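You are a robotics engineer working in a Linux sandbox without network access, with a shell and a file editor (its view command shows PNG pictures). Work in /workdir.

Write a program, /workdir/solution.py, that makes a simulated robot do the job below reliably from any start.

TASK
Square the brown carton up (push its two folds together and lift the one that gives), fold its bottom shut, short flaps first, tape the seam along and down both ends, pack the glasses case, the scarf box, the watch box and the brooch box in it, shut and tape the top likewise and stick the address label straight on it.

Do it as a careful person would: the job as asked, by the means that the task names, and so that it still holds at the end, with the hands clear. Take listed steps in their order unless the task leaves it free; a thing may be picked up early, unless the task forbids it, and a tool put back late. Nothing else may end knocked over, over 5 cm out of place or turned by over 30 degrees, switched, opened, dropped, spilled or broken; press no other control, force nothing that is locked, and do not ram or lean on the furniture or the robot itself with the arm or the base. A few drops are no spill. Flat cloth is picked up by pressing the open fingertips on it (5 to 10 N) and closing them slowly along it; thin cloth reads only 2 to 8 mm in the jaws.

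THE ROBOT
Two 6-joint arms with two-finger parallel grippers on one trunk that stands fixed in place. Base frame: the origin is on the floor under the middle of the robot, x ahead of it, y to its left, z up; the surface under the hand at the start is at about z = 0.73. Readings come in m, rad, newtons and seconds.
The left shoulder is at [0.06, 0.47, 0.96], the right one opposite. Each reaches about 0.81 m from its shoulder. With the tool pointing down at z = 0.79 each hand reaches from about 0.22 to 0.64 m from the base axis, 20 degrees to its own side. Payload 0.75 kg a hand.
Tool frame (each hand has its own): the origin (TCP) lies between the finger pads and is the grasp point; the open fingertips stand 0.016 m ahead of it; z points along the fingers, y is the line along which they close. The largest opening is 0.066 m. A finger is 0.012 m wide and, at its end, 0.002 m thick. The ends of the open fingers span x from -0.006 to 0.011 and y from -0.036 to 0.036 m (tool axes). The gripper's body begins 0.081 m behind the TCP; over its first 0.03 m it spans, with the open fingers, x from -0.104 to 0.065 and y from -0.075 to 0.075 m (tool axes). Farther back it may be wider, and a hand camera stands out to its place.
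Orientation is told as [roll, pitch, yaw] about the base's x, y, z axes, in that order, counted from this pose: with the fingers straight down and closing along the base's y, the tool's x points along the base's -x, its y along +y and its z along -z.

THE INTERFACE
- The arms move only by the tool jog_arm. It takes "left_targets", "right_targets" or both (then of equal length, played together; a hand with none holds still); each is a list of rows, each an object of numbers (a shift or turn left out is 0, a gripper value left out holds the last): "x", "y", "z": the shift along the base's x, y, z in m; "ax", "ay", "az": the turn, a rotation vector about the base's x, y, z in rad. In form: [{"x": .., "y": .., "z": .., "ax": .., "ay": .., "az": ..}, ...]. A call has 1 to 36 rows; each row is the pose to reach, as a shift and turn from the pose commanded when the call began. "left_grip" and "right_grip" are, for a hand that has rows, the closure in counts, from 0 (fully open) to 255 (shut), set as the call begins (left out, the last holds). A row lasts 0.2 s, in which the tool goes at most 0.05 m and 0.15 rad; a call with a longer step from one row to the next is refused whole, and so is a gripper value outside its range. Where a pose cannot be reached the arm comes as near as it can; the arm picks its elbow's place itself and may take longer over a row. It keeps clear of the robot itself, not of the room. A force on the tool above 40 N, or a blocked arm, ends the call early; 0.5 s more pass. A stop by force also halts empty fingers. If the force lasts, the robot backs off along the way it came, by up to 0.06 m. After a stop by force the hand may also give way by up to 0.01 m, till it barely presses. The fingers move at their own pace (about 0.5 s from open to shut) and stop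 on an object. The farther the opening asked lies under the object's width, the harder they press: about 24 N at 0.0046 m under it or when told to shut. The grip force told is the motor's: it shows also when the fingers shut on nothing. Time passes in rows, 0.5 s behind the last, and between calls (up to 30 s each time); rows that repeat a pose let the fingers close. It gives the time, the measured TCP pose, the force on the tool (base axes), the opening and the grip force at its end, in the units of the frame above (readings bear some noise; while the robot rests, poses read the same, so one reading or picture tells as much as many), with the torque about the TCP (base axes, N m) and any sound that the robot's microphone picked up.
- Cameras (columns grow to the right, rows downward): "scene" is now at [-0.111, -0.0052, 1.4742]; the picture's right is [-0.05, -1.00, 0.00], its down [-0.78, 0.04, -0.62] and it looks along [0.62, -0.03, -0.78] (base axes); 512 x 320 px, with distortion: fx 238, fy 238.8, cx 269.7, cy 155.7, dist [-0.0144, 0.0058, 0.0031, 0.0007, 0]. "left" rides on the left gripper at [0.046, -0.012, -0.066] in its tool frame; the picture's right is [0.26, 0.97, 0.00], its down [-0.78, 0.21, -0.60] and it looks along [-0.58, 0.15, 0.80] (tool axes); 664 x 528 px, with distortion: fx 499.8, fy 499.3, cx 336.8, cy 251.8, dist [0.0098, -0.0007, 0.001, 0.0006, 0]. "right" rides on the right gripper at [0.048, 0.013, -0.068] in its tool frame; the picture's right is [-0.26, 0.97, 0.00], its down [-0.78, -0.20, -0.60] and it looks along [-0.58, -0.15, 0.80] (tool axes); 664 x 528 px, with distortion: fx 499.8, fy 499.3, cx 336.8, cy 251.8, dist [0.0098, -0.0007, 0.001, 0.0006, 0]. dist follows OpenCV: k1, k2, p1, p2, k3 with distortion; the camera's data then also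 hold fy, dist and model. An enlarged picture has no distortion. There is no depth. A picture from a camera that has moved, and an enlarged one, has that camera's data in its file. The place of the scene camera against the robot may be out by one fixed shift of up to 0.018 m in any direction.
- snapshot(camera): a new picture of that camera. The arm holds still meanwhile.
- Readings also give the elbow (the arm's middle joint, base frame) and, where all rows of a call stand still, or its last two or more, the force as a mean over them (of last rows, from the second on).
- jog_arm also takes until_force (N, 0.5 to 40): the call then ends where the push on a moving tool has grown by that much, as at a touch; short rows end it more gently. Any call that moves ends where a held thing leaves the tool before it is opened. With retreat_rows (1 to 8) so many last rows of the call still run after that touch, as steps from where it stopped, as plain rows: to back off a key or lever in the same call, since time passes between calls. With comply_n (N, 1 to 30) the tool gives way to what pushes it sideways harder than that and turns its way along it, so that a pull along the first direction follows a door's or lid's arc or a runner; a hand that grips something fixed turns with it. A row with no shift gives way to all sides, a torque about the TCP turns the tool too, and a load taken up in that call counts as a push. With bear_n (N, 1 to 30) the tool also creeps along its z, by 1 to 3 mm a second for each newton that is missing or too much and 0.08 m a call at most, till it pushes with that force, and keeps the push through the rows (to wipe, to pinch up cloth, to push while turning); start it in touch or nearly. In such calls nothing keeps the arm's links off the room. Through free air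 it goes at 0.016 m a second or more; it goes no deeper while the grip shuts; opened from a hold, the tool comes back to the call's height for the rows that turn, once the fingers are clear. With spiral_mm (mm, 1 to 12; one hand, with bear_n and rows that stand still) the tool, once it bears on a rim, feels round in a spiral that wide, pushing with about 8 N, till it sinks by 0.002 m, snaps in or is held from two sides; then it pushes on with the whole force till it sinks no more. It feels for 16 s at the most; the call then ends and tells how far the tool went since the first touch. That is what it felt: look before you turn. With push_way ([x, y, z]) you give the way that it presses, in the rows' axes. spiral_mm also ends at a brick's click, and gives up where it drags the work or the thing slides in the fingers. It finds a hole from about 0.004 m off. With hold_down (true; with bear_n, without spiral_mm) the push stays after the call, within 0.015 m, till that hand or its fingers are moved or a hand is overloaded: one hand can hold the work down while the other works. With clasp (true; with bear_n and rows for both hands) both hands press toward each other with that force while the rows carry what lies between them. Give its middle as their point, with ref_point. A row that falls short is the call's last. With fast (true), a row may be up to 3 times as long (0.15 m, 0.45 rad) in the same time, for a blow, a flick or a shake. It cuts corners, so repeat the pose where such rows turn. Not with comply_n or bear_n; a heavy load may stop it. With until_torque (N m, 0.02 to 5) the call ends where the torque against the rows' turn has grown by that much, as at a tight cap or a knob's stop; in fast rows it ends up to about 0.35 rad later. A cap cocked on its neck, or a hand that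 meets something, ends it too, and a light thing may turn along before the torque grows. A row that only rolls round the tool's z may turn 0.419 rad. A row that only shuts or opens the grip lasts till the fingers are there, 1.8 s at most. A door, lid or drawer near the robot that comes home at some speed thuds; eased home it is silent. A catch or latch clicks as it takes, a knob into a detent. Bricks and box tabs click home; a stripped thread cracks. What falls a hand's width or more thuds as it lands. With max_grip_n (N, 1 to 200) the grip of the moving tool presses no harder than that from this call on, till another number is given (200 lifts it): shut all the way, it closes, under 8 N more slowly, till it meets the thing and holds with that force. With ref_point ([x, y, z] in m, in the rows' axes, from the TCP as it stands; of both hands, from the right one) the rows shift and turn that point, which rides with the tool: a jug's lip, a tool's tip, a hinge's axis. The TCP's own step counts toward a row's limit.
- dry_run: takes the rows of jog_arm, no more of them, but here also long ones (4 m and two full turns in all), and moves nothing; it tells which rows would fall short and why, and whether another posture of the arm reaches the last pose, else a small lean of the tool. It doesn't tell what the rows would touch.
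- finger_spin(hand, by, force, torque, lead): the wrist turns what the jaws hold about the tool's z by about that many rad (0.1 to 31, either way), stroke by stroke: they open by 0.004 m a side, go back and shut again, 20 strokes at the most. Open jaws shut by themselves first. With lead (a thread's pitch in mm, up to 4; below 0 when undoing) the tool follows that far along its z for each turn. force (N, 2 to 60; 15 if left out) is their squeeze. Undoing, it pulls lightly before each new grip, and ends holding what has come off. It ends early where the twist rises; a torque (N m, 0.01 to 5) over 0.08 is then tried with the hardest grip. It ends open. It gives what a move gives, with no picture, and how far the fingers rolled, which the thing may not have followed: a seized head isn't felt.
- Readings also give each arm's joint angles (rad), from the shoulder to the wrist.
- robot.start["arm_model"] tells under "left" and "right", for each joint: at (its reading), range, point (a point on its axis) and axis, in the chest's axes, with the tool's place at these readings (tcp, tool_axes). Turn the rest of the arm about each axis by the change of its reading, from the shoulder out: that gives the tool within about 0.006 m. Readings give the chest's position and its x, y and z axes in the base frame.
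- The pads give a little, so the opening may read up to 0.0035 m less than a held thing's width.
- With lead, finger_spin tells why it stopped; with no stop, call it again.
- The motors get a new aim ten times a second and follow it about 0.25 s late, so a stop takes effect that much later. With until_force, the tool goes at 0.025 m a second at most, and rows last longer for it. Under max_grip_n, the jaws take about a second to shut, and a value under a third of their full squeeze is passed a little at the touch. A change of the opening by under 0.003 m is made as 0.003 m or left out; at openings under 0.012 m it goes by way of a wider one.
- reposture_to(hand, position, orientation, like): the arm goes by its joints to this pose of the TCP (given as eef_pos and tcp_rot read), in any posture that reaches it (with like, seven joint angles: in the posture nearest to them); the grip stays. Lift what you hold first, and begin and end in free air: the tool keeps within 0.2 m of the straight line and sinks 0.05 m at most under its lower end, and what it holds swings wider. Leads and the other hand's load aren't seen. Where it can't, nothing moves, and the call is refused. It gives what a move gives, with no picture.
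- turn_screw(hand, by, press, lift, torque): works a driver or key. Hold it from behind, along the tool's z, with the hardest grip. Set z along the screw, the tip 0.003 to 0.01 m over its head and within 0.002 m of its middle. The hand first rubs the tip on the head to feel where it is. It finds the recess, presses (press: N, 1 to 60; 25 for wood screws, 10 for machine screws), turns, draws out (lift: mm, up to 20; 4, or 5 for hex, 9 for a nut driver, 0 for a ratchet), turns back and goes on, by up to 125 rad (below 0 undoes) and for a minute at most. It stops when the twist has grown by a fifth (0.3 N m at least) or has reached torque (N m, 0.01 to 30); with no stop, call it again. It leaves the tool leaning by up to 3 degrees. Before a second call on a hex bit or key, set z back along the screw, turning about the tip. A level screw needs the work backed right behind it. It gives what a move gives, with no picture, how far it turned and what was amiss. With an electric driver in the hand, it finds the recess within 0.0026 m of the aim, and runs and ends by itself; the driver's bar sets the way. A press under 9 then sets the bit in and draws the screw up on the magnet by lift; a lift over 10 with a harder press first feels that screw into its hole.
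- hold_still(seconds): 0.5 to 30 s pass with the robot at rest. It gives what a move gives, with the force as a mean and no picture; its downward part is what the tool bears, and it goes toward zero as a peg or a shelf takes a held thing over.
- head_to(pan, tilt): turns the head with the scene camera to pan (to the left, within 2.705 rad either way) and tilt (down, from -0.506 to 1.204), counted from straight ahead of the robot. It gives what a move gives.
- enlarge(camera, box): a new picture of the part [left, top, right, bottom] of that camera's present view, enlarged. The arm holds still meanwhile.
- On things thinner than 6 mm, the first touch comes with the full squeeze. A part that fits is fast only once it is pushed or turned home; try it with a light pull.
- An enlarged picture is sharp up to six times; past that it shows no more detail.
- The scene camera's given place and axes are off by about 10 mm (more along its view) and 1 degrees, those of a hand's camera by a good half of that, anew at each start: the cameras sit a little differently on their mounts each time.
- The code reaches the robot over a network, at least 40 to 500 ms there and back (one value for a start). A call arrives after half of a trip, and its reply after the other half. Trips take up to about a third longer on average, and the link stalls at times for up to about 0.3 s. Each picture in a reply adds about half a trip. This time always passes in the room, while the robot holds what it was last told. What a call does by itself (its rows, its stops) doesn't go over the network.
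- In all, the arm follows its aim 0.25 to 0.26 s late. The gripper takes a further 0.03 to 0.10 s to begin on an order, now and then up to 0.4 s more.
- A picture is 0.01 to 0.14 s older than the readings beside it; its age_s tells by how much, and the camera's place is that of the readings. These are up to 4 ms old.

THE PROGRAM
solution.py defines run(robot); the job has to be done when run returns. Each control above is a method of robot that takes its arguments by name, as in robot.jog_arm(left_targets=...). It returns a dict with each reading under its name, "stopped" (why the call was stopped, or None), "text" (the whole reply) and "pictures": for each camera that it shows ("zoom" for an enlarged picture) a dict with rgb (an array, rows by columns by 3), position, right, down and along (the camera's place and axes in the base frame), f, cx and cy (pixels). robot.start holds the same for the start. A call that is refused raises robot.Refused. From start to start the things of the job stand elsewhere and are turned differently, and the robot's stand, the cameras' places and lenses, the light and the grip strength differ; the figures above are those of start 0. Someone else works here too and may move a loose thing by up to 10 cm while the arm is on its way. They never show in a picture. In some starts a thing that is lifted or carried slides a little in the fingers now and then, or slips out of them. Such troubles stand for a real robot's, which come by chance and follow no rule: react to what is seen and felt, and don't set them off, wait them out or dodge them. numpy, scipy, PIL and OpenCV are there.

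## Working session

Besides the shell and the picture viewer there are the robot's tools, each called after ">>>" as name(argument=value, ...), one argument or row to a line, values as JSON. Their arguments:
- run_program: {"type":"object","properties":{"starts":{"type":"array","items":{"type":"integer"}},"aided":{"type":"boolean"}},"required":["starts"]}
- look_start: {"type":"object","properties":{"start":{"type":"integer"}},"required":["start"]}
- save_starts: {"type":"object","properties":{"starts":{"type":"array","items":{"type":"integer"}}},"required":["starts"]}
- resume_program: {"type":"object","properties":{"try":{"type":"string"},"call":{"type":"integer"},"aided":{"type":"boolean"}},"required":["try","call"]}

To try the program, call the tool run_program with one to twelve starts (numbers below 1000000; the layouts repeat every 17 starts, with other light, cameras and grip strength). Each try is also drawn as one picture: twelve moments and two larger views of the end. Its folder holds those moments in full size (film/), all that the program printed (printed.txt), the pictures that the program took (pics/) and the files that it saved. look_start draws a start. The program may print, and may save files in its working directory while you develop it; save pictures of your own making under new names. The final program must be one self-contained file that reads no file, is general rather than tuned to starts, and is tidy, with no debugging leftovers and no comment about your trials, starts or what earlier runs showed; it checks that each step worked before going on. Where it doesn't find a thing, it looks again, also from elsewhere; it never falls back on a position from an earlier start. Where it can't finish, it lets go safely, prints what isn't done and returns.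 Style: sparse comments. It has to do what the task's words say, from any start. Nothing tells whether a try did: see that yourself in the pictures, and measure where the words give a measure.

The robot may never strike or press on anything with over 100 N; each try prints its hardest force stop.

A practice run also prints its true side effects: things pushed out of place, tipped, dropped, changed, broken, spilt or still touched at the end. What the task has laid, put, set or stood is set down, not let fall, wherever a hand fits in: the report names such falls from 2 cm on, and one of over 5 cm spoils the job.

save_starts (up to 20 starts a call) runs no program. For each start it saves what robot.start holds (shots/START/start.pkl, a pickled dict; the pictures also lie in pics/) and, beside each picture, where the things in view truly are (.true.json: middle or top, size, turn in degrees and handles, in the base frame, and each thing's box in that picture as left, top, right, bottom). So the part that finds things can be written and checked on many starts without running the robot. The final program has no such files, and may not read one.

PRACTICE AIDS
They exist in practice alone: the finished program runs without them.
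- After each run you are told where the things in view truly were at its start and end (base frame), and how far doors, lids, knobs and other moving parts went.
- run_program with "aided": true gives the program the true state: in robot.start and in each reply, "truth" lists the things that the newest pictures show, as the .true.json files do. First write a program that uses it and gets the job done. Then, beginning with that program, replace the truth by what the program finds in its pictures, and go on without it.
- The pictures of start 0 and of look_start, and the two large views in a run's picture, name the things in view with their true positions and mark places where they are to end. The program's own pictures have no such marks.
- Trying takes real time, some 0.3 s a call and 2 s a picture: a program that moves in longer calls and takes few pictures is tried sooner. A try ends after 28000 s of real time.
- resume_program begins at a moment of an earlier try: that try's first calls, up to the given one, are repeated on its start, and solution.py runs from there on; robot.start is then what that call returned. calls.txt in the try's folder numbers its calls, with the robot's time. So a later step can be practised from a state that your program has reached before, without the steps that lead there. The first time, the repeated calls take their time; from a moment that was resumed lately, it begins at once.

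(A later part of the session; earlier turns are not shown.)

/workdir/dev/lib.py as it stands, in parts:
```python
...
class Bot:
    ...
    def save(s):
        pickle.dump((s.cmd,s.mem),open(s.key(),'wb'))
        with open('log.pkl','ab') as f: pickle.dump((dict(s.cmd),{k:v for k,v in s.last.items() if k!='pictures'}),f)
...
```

View /workdir/runs/129_start90/film.png

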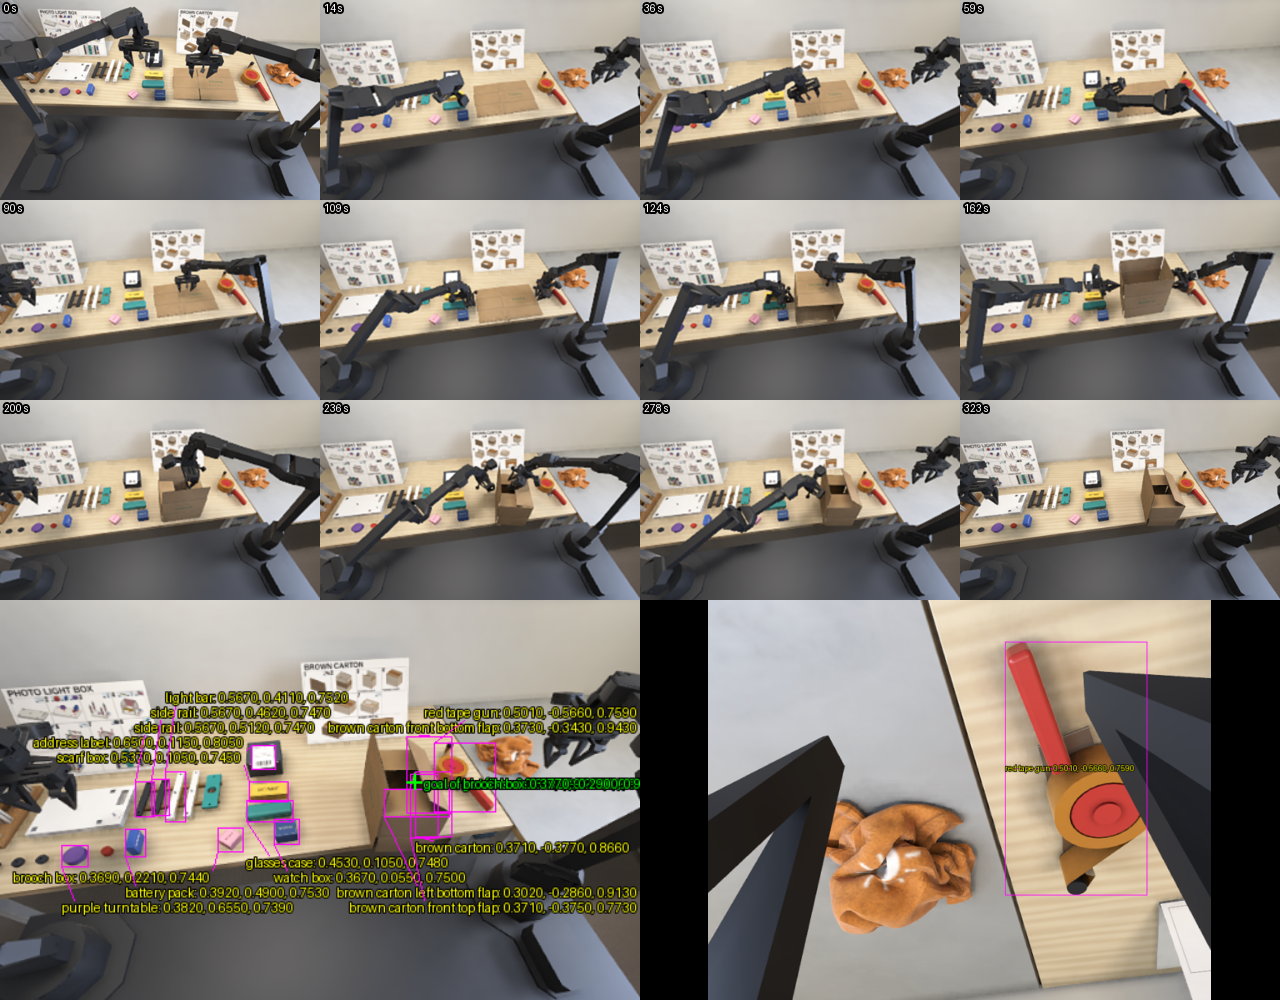

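```bash
cd /workdir && wc -l src/*.py && cat src/50_carton.py
```

```text
   215 src/10_geometry.py
   332 src/20_rig.py
   133 src/30_calibration.py
   136 src/40_seeing.py
   412 src/45_things.py
   461 src/50_carton.py
   383 src/60_tape.py
   260 src/70_pack.py
    78 src/80_label.py
    88 src/90_job.py
  2498 total


# Handling the carton

HOLD = -0.05
MOST_LAG = 0.072  # an arm much farther behind its command counts as blocked
HIGH_RIM, LOW_RIM = TABLE + FLAP + WALL + 0.001, TABLE + WALL + 0.002


def free_place(rig, x, y, yaw, rim, flaps=(0, 0, 0, 0), play=0.04):
    """The carton as near this place as the things round it allow."""
    edge = vec([(a, b, 0) for a in np.linspace(-1, 1, 9) for b in np.linspace(-1, 1, 7)]) * (LONG / 2 + BOARD, SHORT / 2 + BOARD, 0)
    foot, others = edge @ rz(rad(yaw)).T + vec(x, y, TABLE), rig.others("table", *CARTON)
    moves = [vec(a, b, 0) for a, b in itertools.product(np.linspace(-play, play, 9), repeat=2)]
    move = max(moves, key=lambda m: min(gap_to_blocks(foot + m, 0, others), 0.014) - 0.15 * norm(m)
               + min(foot[:, 0].min() + m[0] - rig.edge + 0.03, 0))
    return Box(vec(x, y, 0) + move, rad(yaw), rim, flaps)


def roomiest(hand, ways, enough=0.3):
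    """Of several ways for a hand, the one that keeps its joints farthest from their ends."""
    def worth(way):
        q = vec([inverse(hand, *pose) for pose in way])
        jump = abs(np.diff(q, axis=0)).max() if len(q) > 1 else 0
        return min(min(slack(hand, pose) for pose in way), enough) - (jump > 2) - 0.02 * abs(q[:, 5]).max() * (enough > 0.2)
    return max(ways, key=worth)


def pusher(sleeve, angle, push=0.0, press=0.0, clear=0.0, above=0.0):
    """The right hand with its fingers' sides on the fold that rises.

    As the walls stand up it leans over them and bears down with one finger's edge, so that the carton does not slide."""
    left, a = sleeve.left, rad(angle)
    corner = sleeve.middle - left * (LONG / 2 + clear) + SHORT * (Z * np.sin(a) - left * np.cos(a)) + Z * (2 * BOARD + above)
    roll, slope = rad(np.interp(angle, (45, 85), (0, 45))), rad(np.interp(angle, (20, 45, 95, 135), (6, 25, 72, 64)))
    taper = np.arctan(0.2 * np.cos(roll) + 0.46 * np.sin(roll))
    normal = left * np.cos(slope) - Z * np.sin(slope)
    R = turn(normal * rad(np.interp(angle, (70, 135), (0, -30)))) @ facing(slanted(-left, np.degrees(slope - taper)), left) @ rz(-roll)
    back = np.interp(angle, (0, 60, 90), (0.01, 0.015, 0.028))
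    point = vec(0.0075 + 0.2 * back, (0.016 + 0.46 * back) * min(roll * 4, 1), 0.016 - back)
    return pressing("right", (corner - R @ point, R), unit(sleeve.middle + left * LONG / 2 - corner) * push + normal * press, corner)


def stopper(sleeve, push=0.0, press=0.0, clear=0.0, above=0.0, tilt=21):
    """The left hand with its tips on the table and their corners against the fold that stays down, as high as its crease."""
    point = sleeve.middle + sleeve.left * (LONG / 2 + clear) + Z * (BOARD + above)
    R = facing(slanted(-sleeve.left, tilt), -sleeve.left)
    return pressing("left", (point - R @ vec(0.009, 0, 0.0155), R), -sleeve.left * push - Z * press, point)


def room_to_square(rig, sleeve):
    """The least gap between the other things and the hands or the carton, if it is squared here."""
    others = rig.others("table", *CARTON)
    upright = clasping(sleeve.middle + Z * 0.11 - sleeve.axis * 0.02, sleeve.left, LONG / 2 + 0.03, -sleeve.axis, np.eye(3), 0 * Z)
    reach = [slack("left", stopper(sleeve, clear=-0.01)), *[slack(h, upright[h]) for h in HANDS],
             *[slack("right", pusher(sleeve, *at)) for at in ((2,), (135,), (82, 0, 0, 0, 0.07))]]
    return min((min(reach) - 0.06) * 0.1, clearance("left", stopper(sleeve, clear=0.008), others, hand_points(0.012)),
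               clearance("right", pusher(sleeve, 2, clear=0.008), others, hand_points(0.03)),
               *[gap_to_blocks(Sleeve(sleeve.middle, sleeve.yaw, rad(a)).skin(), 0, others) for a in (2, 20, 45, 90, 135)],
               (sleeve.middle[0] - rig.edge - 0.085) * 0.2)


def better_place(rig, sleeve):
    """Where the flat carton can be dragged straight, with more room to square it; None if it has enough."""
    room, others = room_to_square(rig, sleeve), rig.others("table", "platform", *CARTON)
    if room > 0.001:
        return None
    least = min(gap_to_blocks(sleeve.skin(), 0, others), 0.002) - 0.002
    best, score = None, room + 0.002
    for move in itertools.product(np.arange(-0.14, 0.15, 0.01), np.arange(-0.1, 0.11, 0.01), [0]):
        cost = 0.04 * norm(move)
        if 0.012 - cost > score and gap_to_blocks(np.vstack([sleeve.skin() + vec(move) * t for t in (0.25, 0.5, 0.75, 1)]), 0, others) > least:
            place = Sleeve(sleeve.middle + move, sleeve.yaw, FLAT)
            worth = min(room_to_square(rig, place), 0.012) - cost
            if worth > score:
                best, score = place, worth
    return best


def drag(rig, sleeve, target):
    """Moves the flat carton with the right hand's fingertips pressed on its middle."""
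    def hand(middle, up=0.0, press=0.0):
        point = middle - sleeve.left * 0.09 + Z * (0.008 + up)
        return pressing("right", tip_at(point, facing(-Z, -sleeve.axis)), -Z * press, point)

    def miss():
        return (hand(target.middle)[0] - rig.pose("right")[0]) * (1, 1, 0)

    rig.go("right", hand(sleeve.middle, 0.05 + sleeve.rise[2]), grip=FULL)
    if apart(find_sleeve(rig, sleeve.centre, [sleeve.angle], HANDS), sleeve) > 0.01:
        return
    rig.go("right", hand(sleeve.middle, 0.012 + sleeve.rise[2]))
    rig.line("right", hand(sleeve.middle), hand(sleeve.middle, 0, 6), hand(target.middle, 0, 6), speed=0.007, rest=1)
    beyond = 0 * Z
    for _ in range(3):
        if norm(miss()) > 0.003 and norm(beyond) < 0.04:
            beyond = beyond + miss() * min(1, 0.02 / norm(miss()))
            rig.line("right", hand(target.middle + beyond, 0, 6), speed=0.007, rest=1)
    reached = target.middle - miss()
    rig.line("right", hand(reached, 0, 6), hand(reached), hand(reached, 0.06), speed=0.012)


def raise_walls(rig, sleeve, tilt):
    """Pushes the two folds together and lifts the right one until the walls stand. Tells whether they did."""
    def hands(s, above):
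        return {"left": stopper(s, 0, 0, 0.006, above, tilt), "right": pusher(s, np.degrees(s.angle), 0, 0, 0.006, above)}

    def pushing(a, push):
        return {"left": stopper(s, 0.8 * push, 3, tilt=tilt), "right": pusher(s, max(a, angle), push if angle < 10 else min(push, 6))}

    def squeeze(*steps, **options):
        rig.lead([pushing(*step) for step in steps], **options)
        return norm(rig.tip("left") - rig.tip("right"))

    rig.travel(hands(sleeve, 0.07), grips={"left": 0.012, "right": 0.03})
    s = find_sleeve(rig, sleeve.centre, [sleeve.angle], HANDS)
    if apart(s, sleeve) > 0.008:
        return False
    angle = np.degrees(s.angle)
    most = 15 * min(1, MOST_LAG / max(norm(pushing(5, 15)[h][0] - pushing(5, 0)[h][0]) for h in HANDS))
    rig.travel(hands(s, 0.02))
    rig.lead([hands(s, 0.006)], speed=0.015)
    rig.settle(*HANDS, within=0.001)
    rig.lead([{"left": stopper(s, 0, 1, 0.004, tilt=tilt), "right": pusher(s, angle, clear=0.004)}], speed=0.005, rest=1)
    squeeze((2, 3), (5, 5), speed=0.006, rest=1)
    span = squeeze((5, most), speed=0.003, rest=7)
    rig.note("squeezed")
    shrunk = span - squeeze((10, most), (18, 10), (28, 7), speed=0.006, rest=1)
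    rig.note(f"raised {shrunk * 1000:.0f}")
    if shrunk < 0.005 and angle < 10:
        squeeze((5, 6), (2, 2), speed=0.01)
        rig.lead([hands(s, 0.003), hands(s, 0.06)], speed=0.01)
        return False
    rig.lead([{"left": stopper(s, back, max(0, 3 - 200 * up), clear, up, lean), "right": pusher(s, max(a, angle), push, press)}
              for a, push, press, back, clear, up, lean in
              ((45, 5, 0, 3, 0, 0, tilt), (60, 2, 2, 2, 0, 0, tilt), (73, 0, 4, 1.5, 0, 0.012, 27), (84, 0, 4, 1, 0, 0.035, 35),
               (95, 0, 4, 0.5, 0.008, 0.05, 40))], speed=0.01, rest=2)
    rig.note("stood")
    rig.line("left", stopper(s, 0, 0, 0.04, 0.07, 40), stopper(s, 0, 0, 0.1, 0.15, 34), stopper(s, 0, 0, 0.2, 0.2))
    return True


def overbend(rig, sleeve, seconds):
    """Bends the walls past square for a while, so that they spring back to square."""
    rig.note("alone")
    rig.line("right", *[pusher(sleeve, a, 0, 4) for a in (100, 110, 120, 128)], pusher(sleeve, 135, 0, 6), speed=0.012, rest=2)
    rig.note("overbent")
    rig.robot.hold_still(seconds=seconds)
    rig.line("right", *[pusher(sleeve, a, above=0.016 * min(1, (135 - a) / 25)) for a in (125, 110, 95, 85)],
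             pusher(sleeve, 82, clear=0.04, above=0.07), speed=0.02)


def square_up(rig):
    seconds, drags = 10, 0
    for tilt in (21, 21, 21, 25, 18, 21, 25, 18, 21, 25, 18, 21):
        sleeve = rig.things["carton"]
        if sleeve.angle > rad(85 if seconds < 30 else 80):
            return
        target = sleeve.angle < rad(35) and drags < 5 and better_place(rig, Sleeve(sleeve.middle, sleeve.yaw, FLAT))
        angles = FLAT, rad(15), rad(45), rad(75), SQUARE
        try:
            if target:
                drags += 1
                drag(rig, sleeve, target)
            elif raise_walls(rig, sleeve, tilt):
                overbend(rig, rig.things["carton"], seconds)
                seconds, angles = min(2 * seconds, 30), angles[::-1]
        except Failed as trouble:
            print("Squaring again:", trouble)
            rig.withdraw(*HANDS)
            review_items(rig)
        find_sleeve(rig, rig.things["carton"].centre, angles, HANDS)
    raise Failed("the carton does not open")


def clasping(centre, n, half, side, roll, offset, push=0.0):
    """Both hands' tips on two opposite walls: the shut left hand is the pivot, the open right one does the turning."""
    R = facing(n, roll @ side)
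    axes = {"left": facing(slanted(heading(rad(-75)) - 1.5 * n, 81), -Z - 0.35 * X), "right": turn(R[:, 1] * -rad(10) * R[2, 0]) @ R}
    out = {}
    for hand, R in axes.items():
        point, inward = centre + SIDE[hand] * n * half + roll @ offset, -SIDE[hand] * n
        corner = R @ vec(0.0045, 0, 0) + inward * 0.005 * abs(inward @ R[:, 0])
        out[hand] = pressing(hand, tip_at(point - corner, R), inward * push, point)
    return out


def clasp(rig, thing, find, grasp, half, target, target_axis, angle, lift):
    """Takes the carton between the hands, turns it about the line between them and sets it down.

    Grasp gives the carton's centre, the way to the left hand, the right hand's x and how far the tips are off the centre."""
    def hands(thing, centre, n, gap, roll=0.0, push=0.0):
        _, axis, side, offset = grasp(thing)
        swung = rz(bearing(n) - bearing(axis))
        return clasping(centre, n, half + gap, swung @ side, turn(n * roll), swung @ offset, push)

    def hover(thing):
        middle, axis = grasp(thing)[:2]
        rig.travel(hands(thing, middle + Z * 0.04, axis, 0.03), grips={"left": 0, "right": 0.06})

    thing, push, top = approach(thing, hover, find), 6, vec(target[0], target[1], lift)
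    middle, axis = grasp(thing)[:2]
    rig.lead([hands(thing, middle, axis, 0.012)], speed=0.02)
    rig.settle(*HANDS)
    rig.lead([hands(thing, middle, axis, 0, 0, push)], speed=0.008, rest=1)
    rig.note("clasped")
    steps = [hands(thing, middle + Z * 0.03, axis, 0, 0, push)]
    for t in np.linspace(0, 1, 1 + int(abs(angle) / rad(10)))[1:]:
        s = min(1, 0.3 + 0.7 * abs(angle) * t / rad(30))
        steps.append(hands(thing, middle + (top - middle) * s, unit(axis + (target_axis - axis) * min(1, 2 * t)), 0, angle * t, push))
    rig.lead(steps, speed=0.02, swing=0.1, rest=1)
    rig.note("turned")
    rig.lead([hands(thing, target, target_axis, 0, angle, push)], speed=0.012, rest=1)
    rig.note("down")
    rig.lead([hands(thing, target, target_axis, 0.012, angle)], speed=0.01)
    rig.lead([hands(thing, target + Z * 0.04, target_axis, 0.05, angle)])


def lying_grasp(sleeve):
    return sleeve.centre, sleeve.left, -sleeve.axis, Z * 0.018 - sleeve.axis * 0.022


def stand_on_top(rig, sleeve, place):
    """Stands the squared carton on its top flaps, with its long side from left to right."""
    clasp(rig, sleeve, lambda s: find_sleeve(rig, s.centre, [SQUARE], HANDS), lying_grasp, LONG / 2 + BOARD,
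          vec(place[0], place[1], TABLE + FLAP + WALL / 2), Y, np.pi / 2, 0.91)
    return find_box(rig, Box(place, np.pi / 2, TABLE + FLAP + WALL + 0.001), free=HANDS)


def turn_over(rig, box, place):
    clasp(rig, box, lambda b: find_box(rig, b, free=HANDS), lambda b: (b.at(0, 0, -WALL / 2), b.across, Z, -Z * 0.022), SHORT / 2 + BOARD,
          place.at(0, 0, 0.003 - WALL / 2), place.across, -np.pi, 0.925)
    return find_box(rig, place, free=HANDS)


def flap_way(hand, hinge, inward, arc, fingers, opening=FULL, side=1):
    """Poses that lead the leading fingertip round a hinge: (angle from upright, radius, force).

    The finger is on the flap's outside for side 1 and on its inside for side -1."""
    ways = []
    for sign in (1, -1):
        R = facing(fingers, sign * np.cross(Z, inward))
        finger = R @ vec(0.003, (opening / 2 + 0.001) * np.sign(R[:, 1] @ inward), 0.016)
        way = []
        for angle, radius, force in arc:
            out, onward = Z * np.cos(rad(angle)) + inward * np.sin(rad(angle)), inward * np.cos(rad(angle)) - Z * np.sin(rad(angle))
            point = hinge + out * radius - onward * BOARD * (side > 0)
            way.append(pressing(hand, (point - finger, R), onward * force * side, point))
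        ways.append(way)
    return roomiest(hand, ways)


def splay_long_flaps(rig):
    """Bends both long flaps outward, so that the hand fits between them. Their edges need not slide on the fingers."""
    def ways(box):
        out = {}
        for hand, tilt in (("left", 35), ("right", 25)):
            tips = [FLAP * heading(-rad(a)) - 0.018 * heading(-rad(max(a, tilt + 5))) for a in (-12, 0, 15, 30, 45, 60, 72, 82)]
            arc = [(np.degrees(bearing(t)), norm(t), 1.5 * (i > 1)) for i, t in enumerate(tips)]
            out[hand] = flap_way(hand, box.at(0, SIDE[hand] * SHORT / 2), -SIDE[hand] * box.across, arc,
                                 slanted(-SIDE[hand] * box.across, tilt) + box.along * 0.3 * (hand == "left"), 0.045, -1)
        return out

    def hover(box):
        rig.travel({h: (w[0][0] - w[0][1][:, 2] * 0.05, w[0][1]) for h, w in ways(box).items()}, grips=dict.fromkeys(HANDS, 0.045))

    for _ in range(3):
        box = approach(rig.things["carton"].near_yaw(0), hover, lambda b: find_box(rig, b, (1, 3), HANDS))
        rig.settle(*HANDS)
        rig.follow(ways(box), speed=0.012, rest=2)
        rig.note("splayed")
        rig.robot.hold_still(seconds=8)
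        rig.follow({h: [w[-2], w[-3], (w[-3][0] + Z * 0.07, w[-3][1])] for h, w in ways(box).items()}, speed=0.015)
        keep(rig, box.bent(0, -45))
        rig.park(*HANDS)
        box = find_box(rig, box.bent(0, -35), (1, 3), HANDS)
        if box.flaps[1::2].max() < -25:
            return
    raise Failed("the long flaps do not stay apart")


def fold_short_flaps(rig, packed):
    """Both short flaps at once, so that the carton stays put, and well past flat, so that they stay down.

    The open sleeve tends to shear under the push, which jams the flaps. Pushing a little off the middle holds it square."""
    depth, opening = (124, 0) if packed else (138, FULL)
    arc = [(-18, 0.11, 0) if packed else (-35, 0.075, 0), (-15, 0.055, 0)]
    arc += [(a, 0.045, 3) for a in range(0, depth - 4, 15)] + [(depth, 0.045, 5)]

    def ways(box):
        box = box.near_yaw(rad(130))
        fingers = {h: slanted(-SIDE[h] * box.along, 40) for h in HANDS}
        if packed:
            fingers = {"left": slanted(box.across - 0.5 * box.along, 38), "right": slanted(box.along, 8)}
        return {h: flap_way(h, box.at(SIDE[h] * LONG / 2, 0.03 if packed else SIDE[h] * aside, -0.004), -SIDE[h] * box.along,
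                            arc, fingers[h], opening) for h in HANDS}

    def hover(box):
        rig.travel({h: w[0] for h, w in ways(box).items()}, grips=dict.fromkeys(HANDS, opening))

    for aside in (0.008, 0.018, 0, 0.028):
        box = approach(rig.things["carton"], hover, lambda b: find_box(rig, b, free=HANDS))
        way = ways(box)
        rig.follow({h: w[1:2] for h, w in way.items()})
        rig.settle(*HANDS)
        rig.follow({h: w[2:9] for h, w in way.items()}, speed=0.01, rest=1)
        jammed = max(rig.pose(h)[0][2] - rig.aim[h][0][2] for h in HANDS) > 0.013
        fine(rig, f"level {jammed}")  #dev
        if not jammed:
            rig.follow({h: w[9:] for h, w in way.items()}, speed=0.01, rest=2)
            rig.note("bent")
            rig.robot.hold_still(seconds=10)
        rig.follow({h: [(rig.aim[h][0] + Z * 0.05, w[0][1]), (w[0][0] + Z * 0.03, w[0][1])] for h, w in way.items()}, speed=0.02)
        box = find_box(rig, box.folded({0: 30 if jammed else 75, 2: 30 if jammed else 75}), (0, 2), HANDS)
        rig.note(f"shorts {box.flaps.round()}")
        if box.flaps[::2].min() > 40 and not jammed:
            keep(rig, box.folded(dict.fromkeys((0, 2), 78 if packed else 88)))
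            return
    raise Failed("the short flaps do not stay down")


def slide(rig, box, target, flap):
    """Pinches an upright flap, given by the way from the middle to it, and slides the carton to the target."""
    def way(box):
        stages = [Box(box.middle + (target.middle - box.middle) * t, box.yaw + wrap(target.yaw - box.yaw) * t, box.rim)
                  for t in np.linspace(0, 1, 10)]
        return roomiest("right", [[(b.at(flap[0] * (LONG + BOARD) / 2, flap[1] * (SHORT + BOARD) / 2, FLAP - 0.022),
                                    facing(-Z, sign * (b.across if flap[0] else b.along))) for b in stages] for sign in (1, -1)])

    def hover(box):
        p, R = way(box)[0]
        rig.go("right", (p + Z * 0.06, R), grip=0.05)

    for _ in range(3):
        box = approach(box, hover, lambda b: find_box(rig, b, free=["right"]))
        rig.line("right", way(box)[0], speed=0.02)
        rig.settle("right")
        rig.grip("right", 0, max_grip_n=200)
        rig.line("right", *[(p + Z * 0.003, R) for p, R in way(box)], speed=0.012, swing=0.08)
        rig.settle("right")
        rig.note("swung")
        rig.grip("right", 0.04)
        rig.shift("right", Z * 0.06)
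        box = find_box(rig, Box(target.middle, target.yaw, box.rim, box.flaps), free=["right"])
        if apart(box, target) < 0.016:
            return box
    raise Failed("the carton does not follow the hand")


def on_seam(box, along, across=0.0, up=0.0, force=0 * Z):
    """The open left hand with its fingertips astride the seam."""
    way = unit(box.along - box.across)
    point = box.at(along, across, BOARD + 0.004 + up)
    return pressing("left", tip_at(point, facing(slanted(way, 42), -way)), force, point)


class Closing:
    """Folds both long flaps flat and leaves the left hand holding them down."""

    def __init__(self, rig):
        self.rig, self.box, self.force = rig, rig.things["carton"].near_yaw(0), 2.0

    def hand(self, hand, inward, up, push=0.0, press=0.0):
        """A hand with its leading fingertips so far inward of its flap's hinge and above it."""
        box = self.box
        if hand == "left":
            return on_seam(box, 0.035, SHORT / 2 + 0.031 - inward, up - BOARD, -box.across * push - Z * press)
        point = box.at(0.025, inward - SHORT / 2 - 0.008, up + 0.003)
        return pressing(hand, tip_at(point, facing(slanted(box.across, 35), box.across)), box.across * push - Z * press, point)

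    def on_flap(self, hand, angle):
        radius = np.interp(angle, (44, 60), (0.07, 0.069 if hand == "left" else 0.062))
        sin, cos = np.sin(rad(angle)), np.cos(rad(angle))
        press = max(self.force * sin, np.interp(angle, (45, 60, 75, 90), (0, 2, 4, 8.5)))
        return self.hand(hand, radius * sin - BOARD * cos, radius * cos + BOARD * sin, self.force * cos, press)

    def wedge(self, back, up, push=0.0):
        """The right hand across the short flaps, with its tips inside the left wall."""
        point = self.box.at(0, SHORT / 2 - 0.004 - back, up)
        return pressing("right", tip_at(point, facing(slanted(self.box.across, 56), -self.box.across)), self.box.across * push, point)

    def hover(self, box, poses):
        self.box = box
        self.rig.travel(poses(), grips=dict.fromkeys(HANDS, FULL))

    def approach(self, poses):
        approach(self.box, lambda box: self.hover(box, poses), lambda box: find_box(self.rig, box, free=HANDS))

    def bend(self, first, poses):
        """Bends flaps half way in, and pushes as hard as their creases turn out to need."""
        for angles in (range(first, 1, 15), [15], [30], [44], [44]):
            ways = {h: [poses(a)[h] for a in angles] for h in poses(0)}
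            self.rig.follow(ways, speed=0.012, rest=1)
            push = self.rig.effort({h: -SIDE[h] * self.box.across for h in ways})
            self.force = np.clip(push / np.cos(rad(angles[-1])) + 0.3, 1.5, 7)
            print(f"   crease {angles[-1]} {self.force:.1f}", end="")  #dev

    def lies_flat(self, *hands):
        tips = [(self.rig.tip(h) - self.box.at(0, 0)) @ rz(self.box.yaw) for h in hands]
        print("   tips", (vec(tips)[:, 1:] * 1000).round())  #dev
        if max(tip[2] for tip in tips) > 0.02 or max(abs(tip[1]) - 0.02 * (h == "left") for h, tip in zip(hands, tips)) > 0.058:
            raise Failed("a long flap does not go down")

    def both(self):
        self.approach(lambda: {h: self.hand(h, -0.035, 0.06) for h in HANDS})
        self.rig.settle(*HANDS)
        self.bend(-15, lambda a: {h: self.on_flap(h, a) for h in HANDS})
        self.rig.lead([{h: self.on_flap(h, a) for h in HANDS} for a in (60, 75, 90)], speed=0.01, rest=3)

    def left_first(self):
        """In the packed carton the short flaps stay half up, so the right hand holds them down for the left flap."""
        rig = self.rig
        self.approach(lambda: {"left": self.hand("left", -0.085, 0.055), "right": self.wedge(0.05, 0.11)})
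        rig.line("right", self.wedge(0.012, 0.04), speed=0.02)
        rig.settle(*HANDS)
        rig.line("right", self.wedge(0.008, 0), self.wedge(0.002, -0.018), speed=0.01, rest=1)
        rig.note("wedged")
        self.bend(-45, lambda a: {"left": self.on_flap("left", a), "right": self.wedge(0.002, -0.018, self.force * np.cos(rad(a)) * (a > -45))})
        rig.grip("right", 0.02, rest=6)
        rig.note("left half")
        rig.lead([{"left": self.on_flap("left", a), "right": self.wedge(back, up)} for a, back, up in
                  ((52, 0.015, -0.01), (60, 0.04, 0.005), (68, 0.075, 0.028), (76, 0.11, 0.06), (85, 0.14, 0.09), (90, 0.17, 0.12))], speed=0.012)
        rig.note("left flat")
        self.lies_flat("left")
        self.box = find_box(rig, self.box.folded({0: 90, 1: 90, 2: 90}), [3])

    def right_last(self):
        rig = self.rig
        rig.go("right", self.hand("right", -0.085, 0.055), grip=FULL)
        rig.line("left", self.hand("left", 0.065, BOARD, 0, 8), speed=0.01)
        self.bend(-45, lambda a: {"right": self.on_flap("right", a)})
        rig.line("right", *[self.on_flap("right", a) for a in (60, 75, 90)], speed=0.012, rest=3)

    def hold(self):
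        """The left hand goes astride the seam and takes the right flap over."""
        rig = self.rig
        rig.note("folded")
        box = self.box = find_box(rig, self.box.bent(90, 90))
        self.lies_flat(*HANDS)
        rig.line("left", self.hand("left", 0.07, BOARD + 0.004, 0, 3), on_seam(box, HOLD + 0.015, 0.02, 0.005, -box.across - Z * 2),
                 on_seam(box, HOLD, 0, 0.004, -box.across - Z * 2), speed=0.01, rest=1)
        rig.settle("left", within=0.006)
        rig.line("left", on_seam(box, HOLD, force=-Z * 9), speed=0.01, rest=1)
        rig.line("right", self.hand("right", 0.06, 0.04), self.hand("right", -0.03, 0.08))
        rig.note("held")
        box = find_box(rig, box)
        view = rig.zoom(box.at(0, 0), 3.2)
        gap = view.sample(plane(box.at(0, -0.04), box.along * 0.005, -box.across * 0.005, 7, 7), evidence(rig, view, ["carton"], []))
        print("   gap", gap.mean().round(2))  #dev
        if gap.mean() < 0.25:
            raise Failed("the right long flap does not stay down")


def fold_long_flaps(rig, packed):
    closing = Closing(rig)
    if packed and closing.box.flaps[1] < 40:
        closing.left_first()
        closing.right_last()
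    else:
        closing.both()
    closing.hold()
```

```bash
cd /workdir && python - <<'E'
from PIL import Image, ImageDraw
S=[84,85,86,87,88,89,91,92,93,94,95]
W=Image.new('RGB',(4*480,3*400))
for i,s in enumerate(S):
    im=Image.open(f'runs/129_start{s}/film.png').convert('RGB')
    t=im.crop((960+100,400+30,960+280,400+180)).resize((480,400),Image.LANCZOS)
    ImageDraw.Draw(t).text((5,5),str(s),fill=(255,0,0))
    W.paste(t,((i%4)*480,(i//4)*400))
W.save('v/ends129.png')
E
cat src/90_job.py; cut -c1-150 runs/129_start90/calls.txt | sed -n '95,170p'
```

```text
# The job. Each step begins by looking, so that it can be done again after a hitch.


def stand(rig):
    review_items(rig)
    if isinstance(rig.things["carton"], Sleeve):
        square_up(rig)
        stand_on_top(rig, rig.things["carton"], free_place(rig, 0.41, -0.18, 90, HIGH_RIM).middle)


def swing_bottom(rig):
    rig.park("left")
    slide(rig, rig.things["carton"].near_yaw(rad(125)), free_place(rig, 0.4, -0.17, 158, HIGH_RIM, play=0.015), (0, 1))


def swing_top(rig):
    rig.park("left")
    slide(rig, rig.things["carton"].near_yaw(0), free_place(rig, 0.42, -0.155, -22, LOW_RIM, play=0.015), (-1, 0))


def seal(rig, packed):
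    box = rig.things["carton"].near_yaw(0)
    held = box.flaps.min() > 80 and seam_taped(rig, find_box(rig, box, free=HANDS)).sum() > 3
    if not held:
        fold_long_flaps(rig, packed)
    tape_seam(rig, not held)
    rig.park(*HANDS)
    rig.note("taped", 3)


def turn_up(rig):
    review_items(rig)
    if rig.things["carton"].rim > LOW_RIM:
        turn_over(rig, rig.things["carton"].near_yaw(0), free_place(rig, 0.42, -0.21, -5, LOW_RIM))


STEPS = [("find the things", take_stock),
         ("square the carton up", square_up),
         ("stand it on its top", stand),
         ("fold the bottom's short flaps", lambda rig: fold_short_flaps(rig, False)),
         ("turn it for taping", swing_bottom),
         ("shut and tape the bottom", lambda rig: seal(rig, False)),
         ("turn it upright", turn_up),
         ("spread the top's long flaps", splay_long_flaps),
         ("pack the four things", pack),
         ("turn it for taping", swing_top),
         ("fold the top's short flaps", lambda rig: fold_short_flaps(rig, True)),
         ("shut and tape the top", lambda rig: seal(rig, True)),
         ("stick the label on", stick_label)]


def make_safe(rig):
    """Lays the tape gun back, lets go of the rest and parks the hands."""
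    for _ in range(3):
        if rig.gun and holding(rig, "right"):
            with contextlib.suppress(Failed):
                rig.resync("right")
                rig.shift("right", Z * (0.05 if rig.aim["right"][0][2] < 1.15 else -0.05), speed=0.015)
            with contextlib.suppress(Failed):
                put_gun_back(rig)
    rig.gun = None
    for hand in HANDS[::-1]:
        with contextlib.suppress(Failed):
            rig.withdraw(hand)


def attempt(rig, step):
    for _ in range(3):
        try:
            step(rig)
            return True
        except (Failed, rig.robot.Refused) as trouble:
            print("Trouble:", trouble)
            print([f"{f.name}:{f.lineno}" for f in __import__("traceback").extract_tb(trouble.__traceback__)[1:]])  #dev
            rig.note("trouble")
            make_safe(rig)
    return False


def run(robot):
    rig = Rig(robot)
    for n, (_, step) in enumerate(STEPS):
        if not attempt(rig, step):
            print("Not done:", "; ".join(name for name, _ in STEPS[n:]))
            return
    print("The carton is packed, taped and labelled.")
95 201.1 s jog_arm
96 202.3 s jog_arm
97 204.0 s jog_arm
98 208.5 s jog_arm
99 210.4 s jog_arm
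100 211.4 s jog_arm
101 211.5 s enlarge
102 217.3 s jog_arm
103 221.5 s jog_arm
104 221.5 s enlarge
105 222.9 s jog_arm
106 223.9 s jog_arm
107 224.8 s jog_arm
108 225.8 s jog_arm
109 227.6 s jog_arm
110 228.9 s jog_arm
111 230.2 s jog_arm
112 231.6 s jog_arm
113 232.6 s jog_arm
114 235.7 s jog_arm
115 235.7 s enlarge
116 237.2 s reposture_to
117 238.6 s jog_arm
118 240.3 s jog_arm
119 244.5 s jog_arm
120 245.3 s reposture_to
121 246.7 s jog_arm
122 248.5 s jog_arm
123 252.9 s jog_arm
124 252.9 s enlarge
125 253.7 s enlarge
126 258.0 s jog_arm
127 258.1 s enlarge
128 259.8 s jog_arm
129 261.6 s jog_arm
130 262.8 s jog_arm
131 264.0 s jog_arm
132 265.1 s jog_arm
133 266.1 s jog_arm
134 269.3 s jog_arm
135 269.3 s enlarge
136 270.9 s reposture_to
137 272.3 s jog_arm
138 274.1 s jog_arm
139 277.9 s jog_arm
140 278.7 s reposture_to
141 280.1 s jog_arm
142 281.8 s jog_arm
143 286.5 s jog_arm
144 286.5 s enlarge
145 287.3 s enlarge
146 292.0 s jog_arm
147 292.1 s enlarge
148 293.8 s jog_arm
149 294.8 s jog_arm
150 295.7 s jog_arm
151 297.5 s jog_arm
152 298.7 s jog_arm
153 300.0 s jog_arm
154 301.2 s jog_arm
155 302.1 s jog_arm
156 305.3 s jog_arm
157 305.4 s enlarge
158 306.9 s reposture_to
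159 308.3 s jog_arm
160 310.1 s jog_arm
161 313.7 s jog_arm
162 314.5 s reposture_to
163 315.8 s jog_arm
164 317.8 s jog_arm
165 322.6 s jog_arm
```

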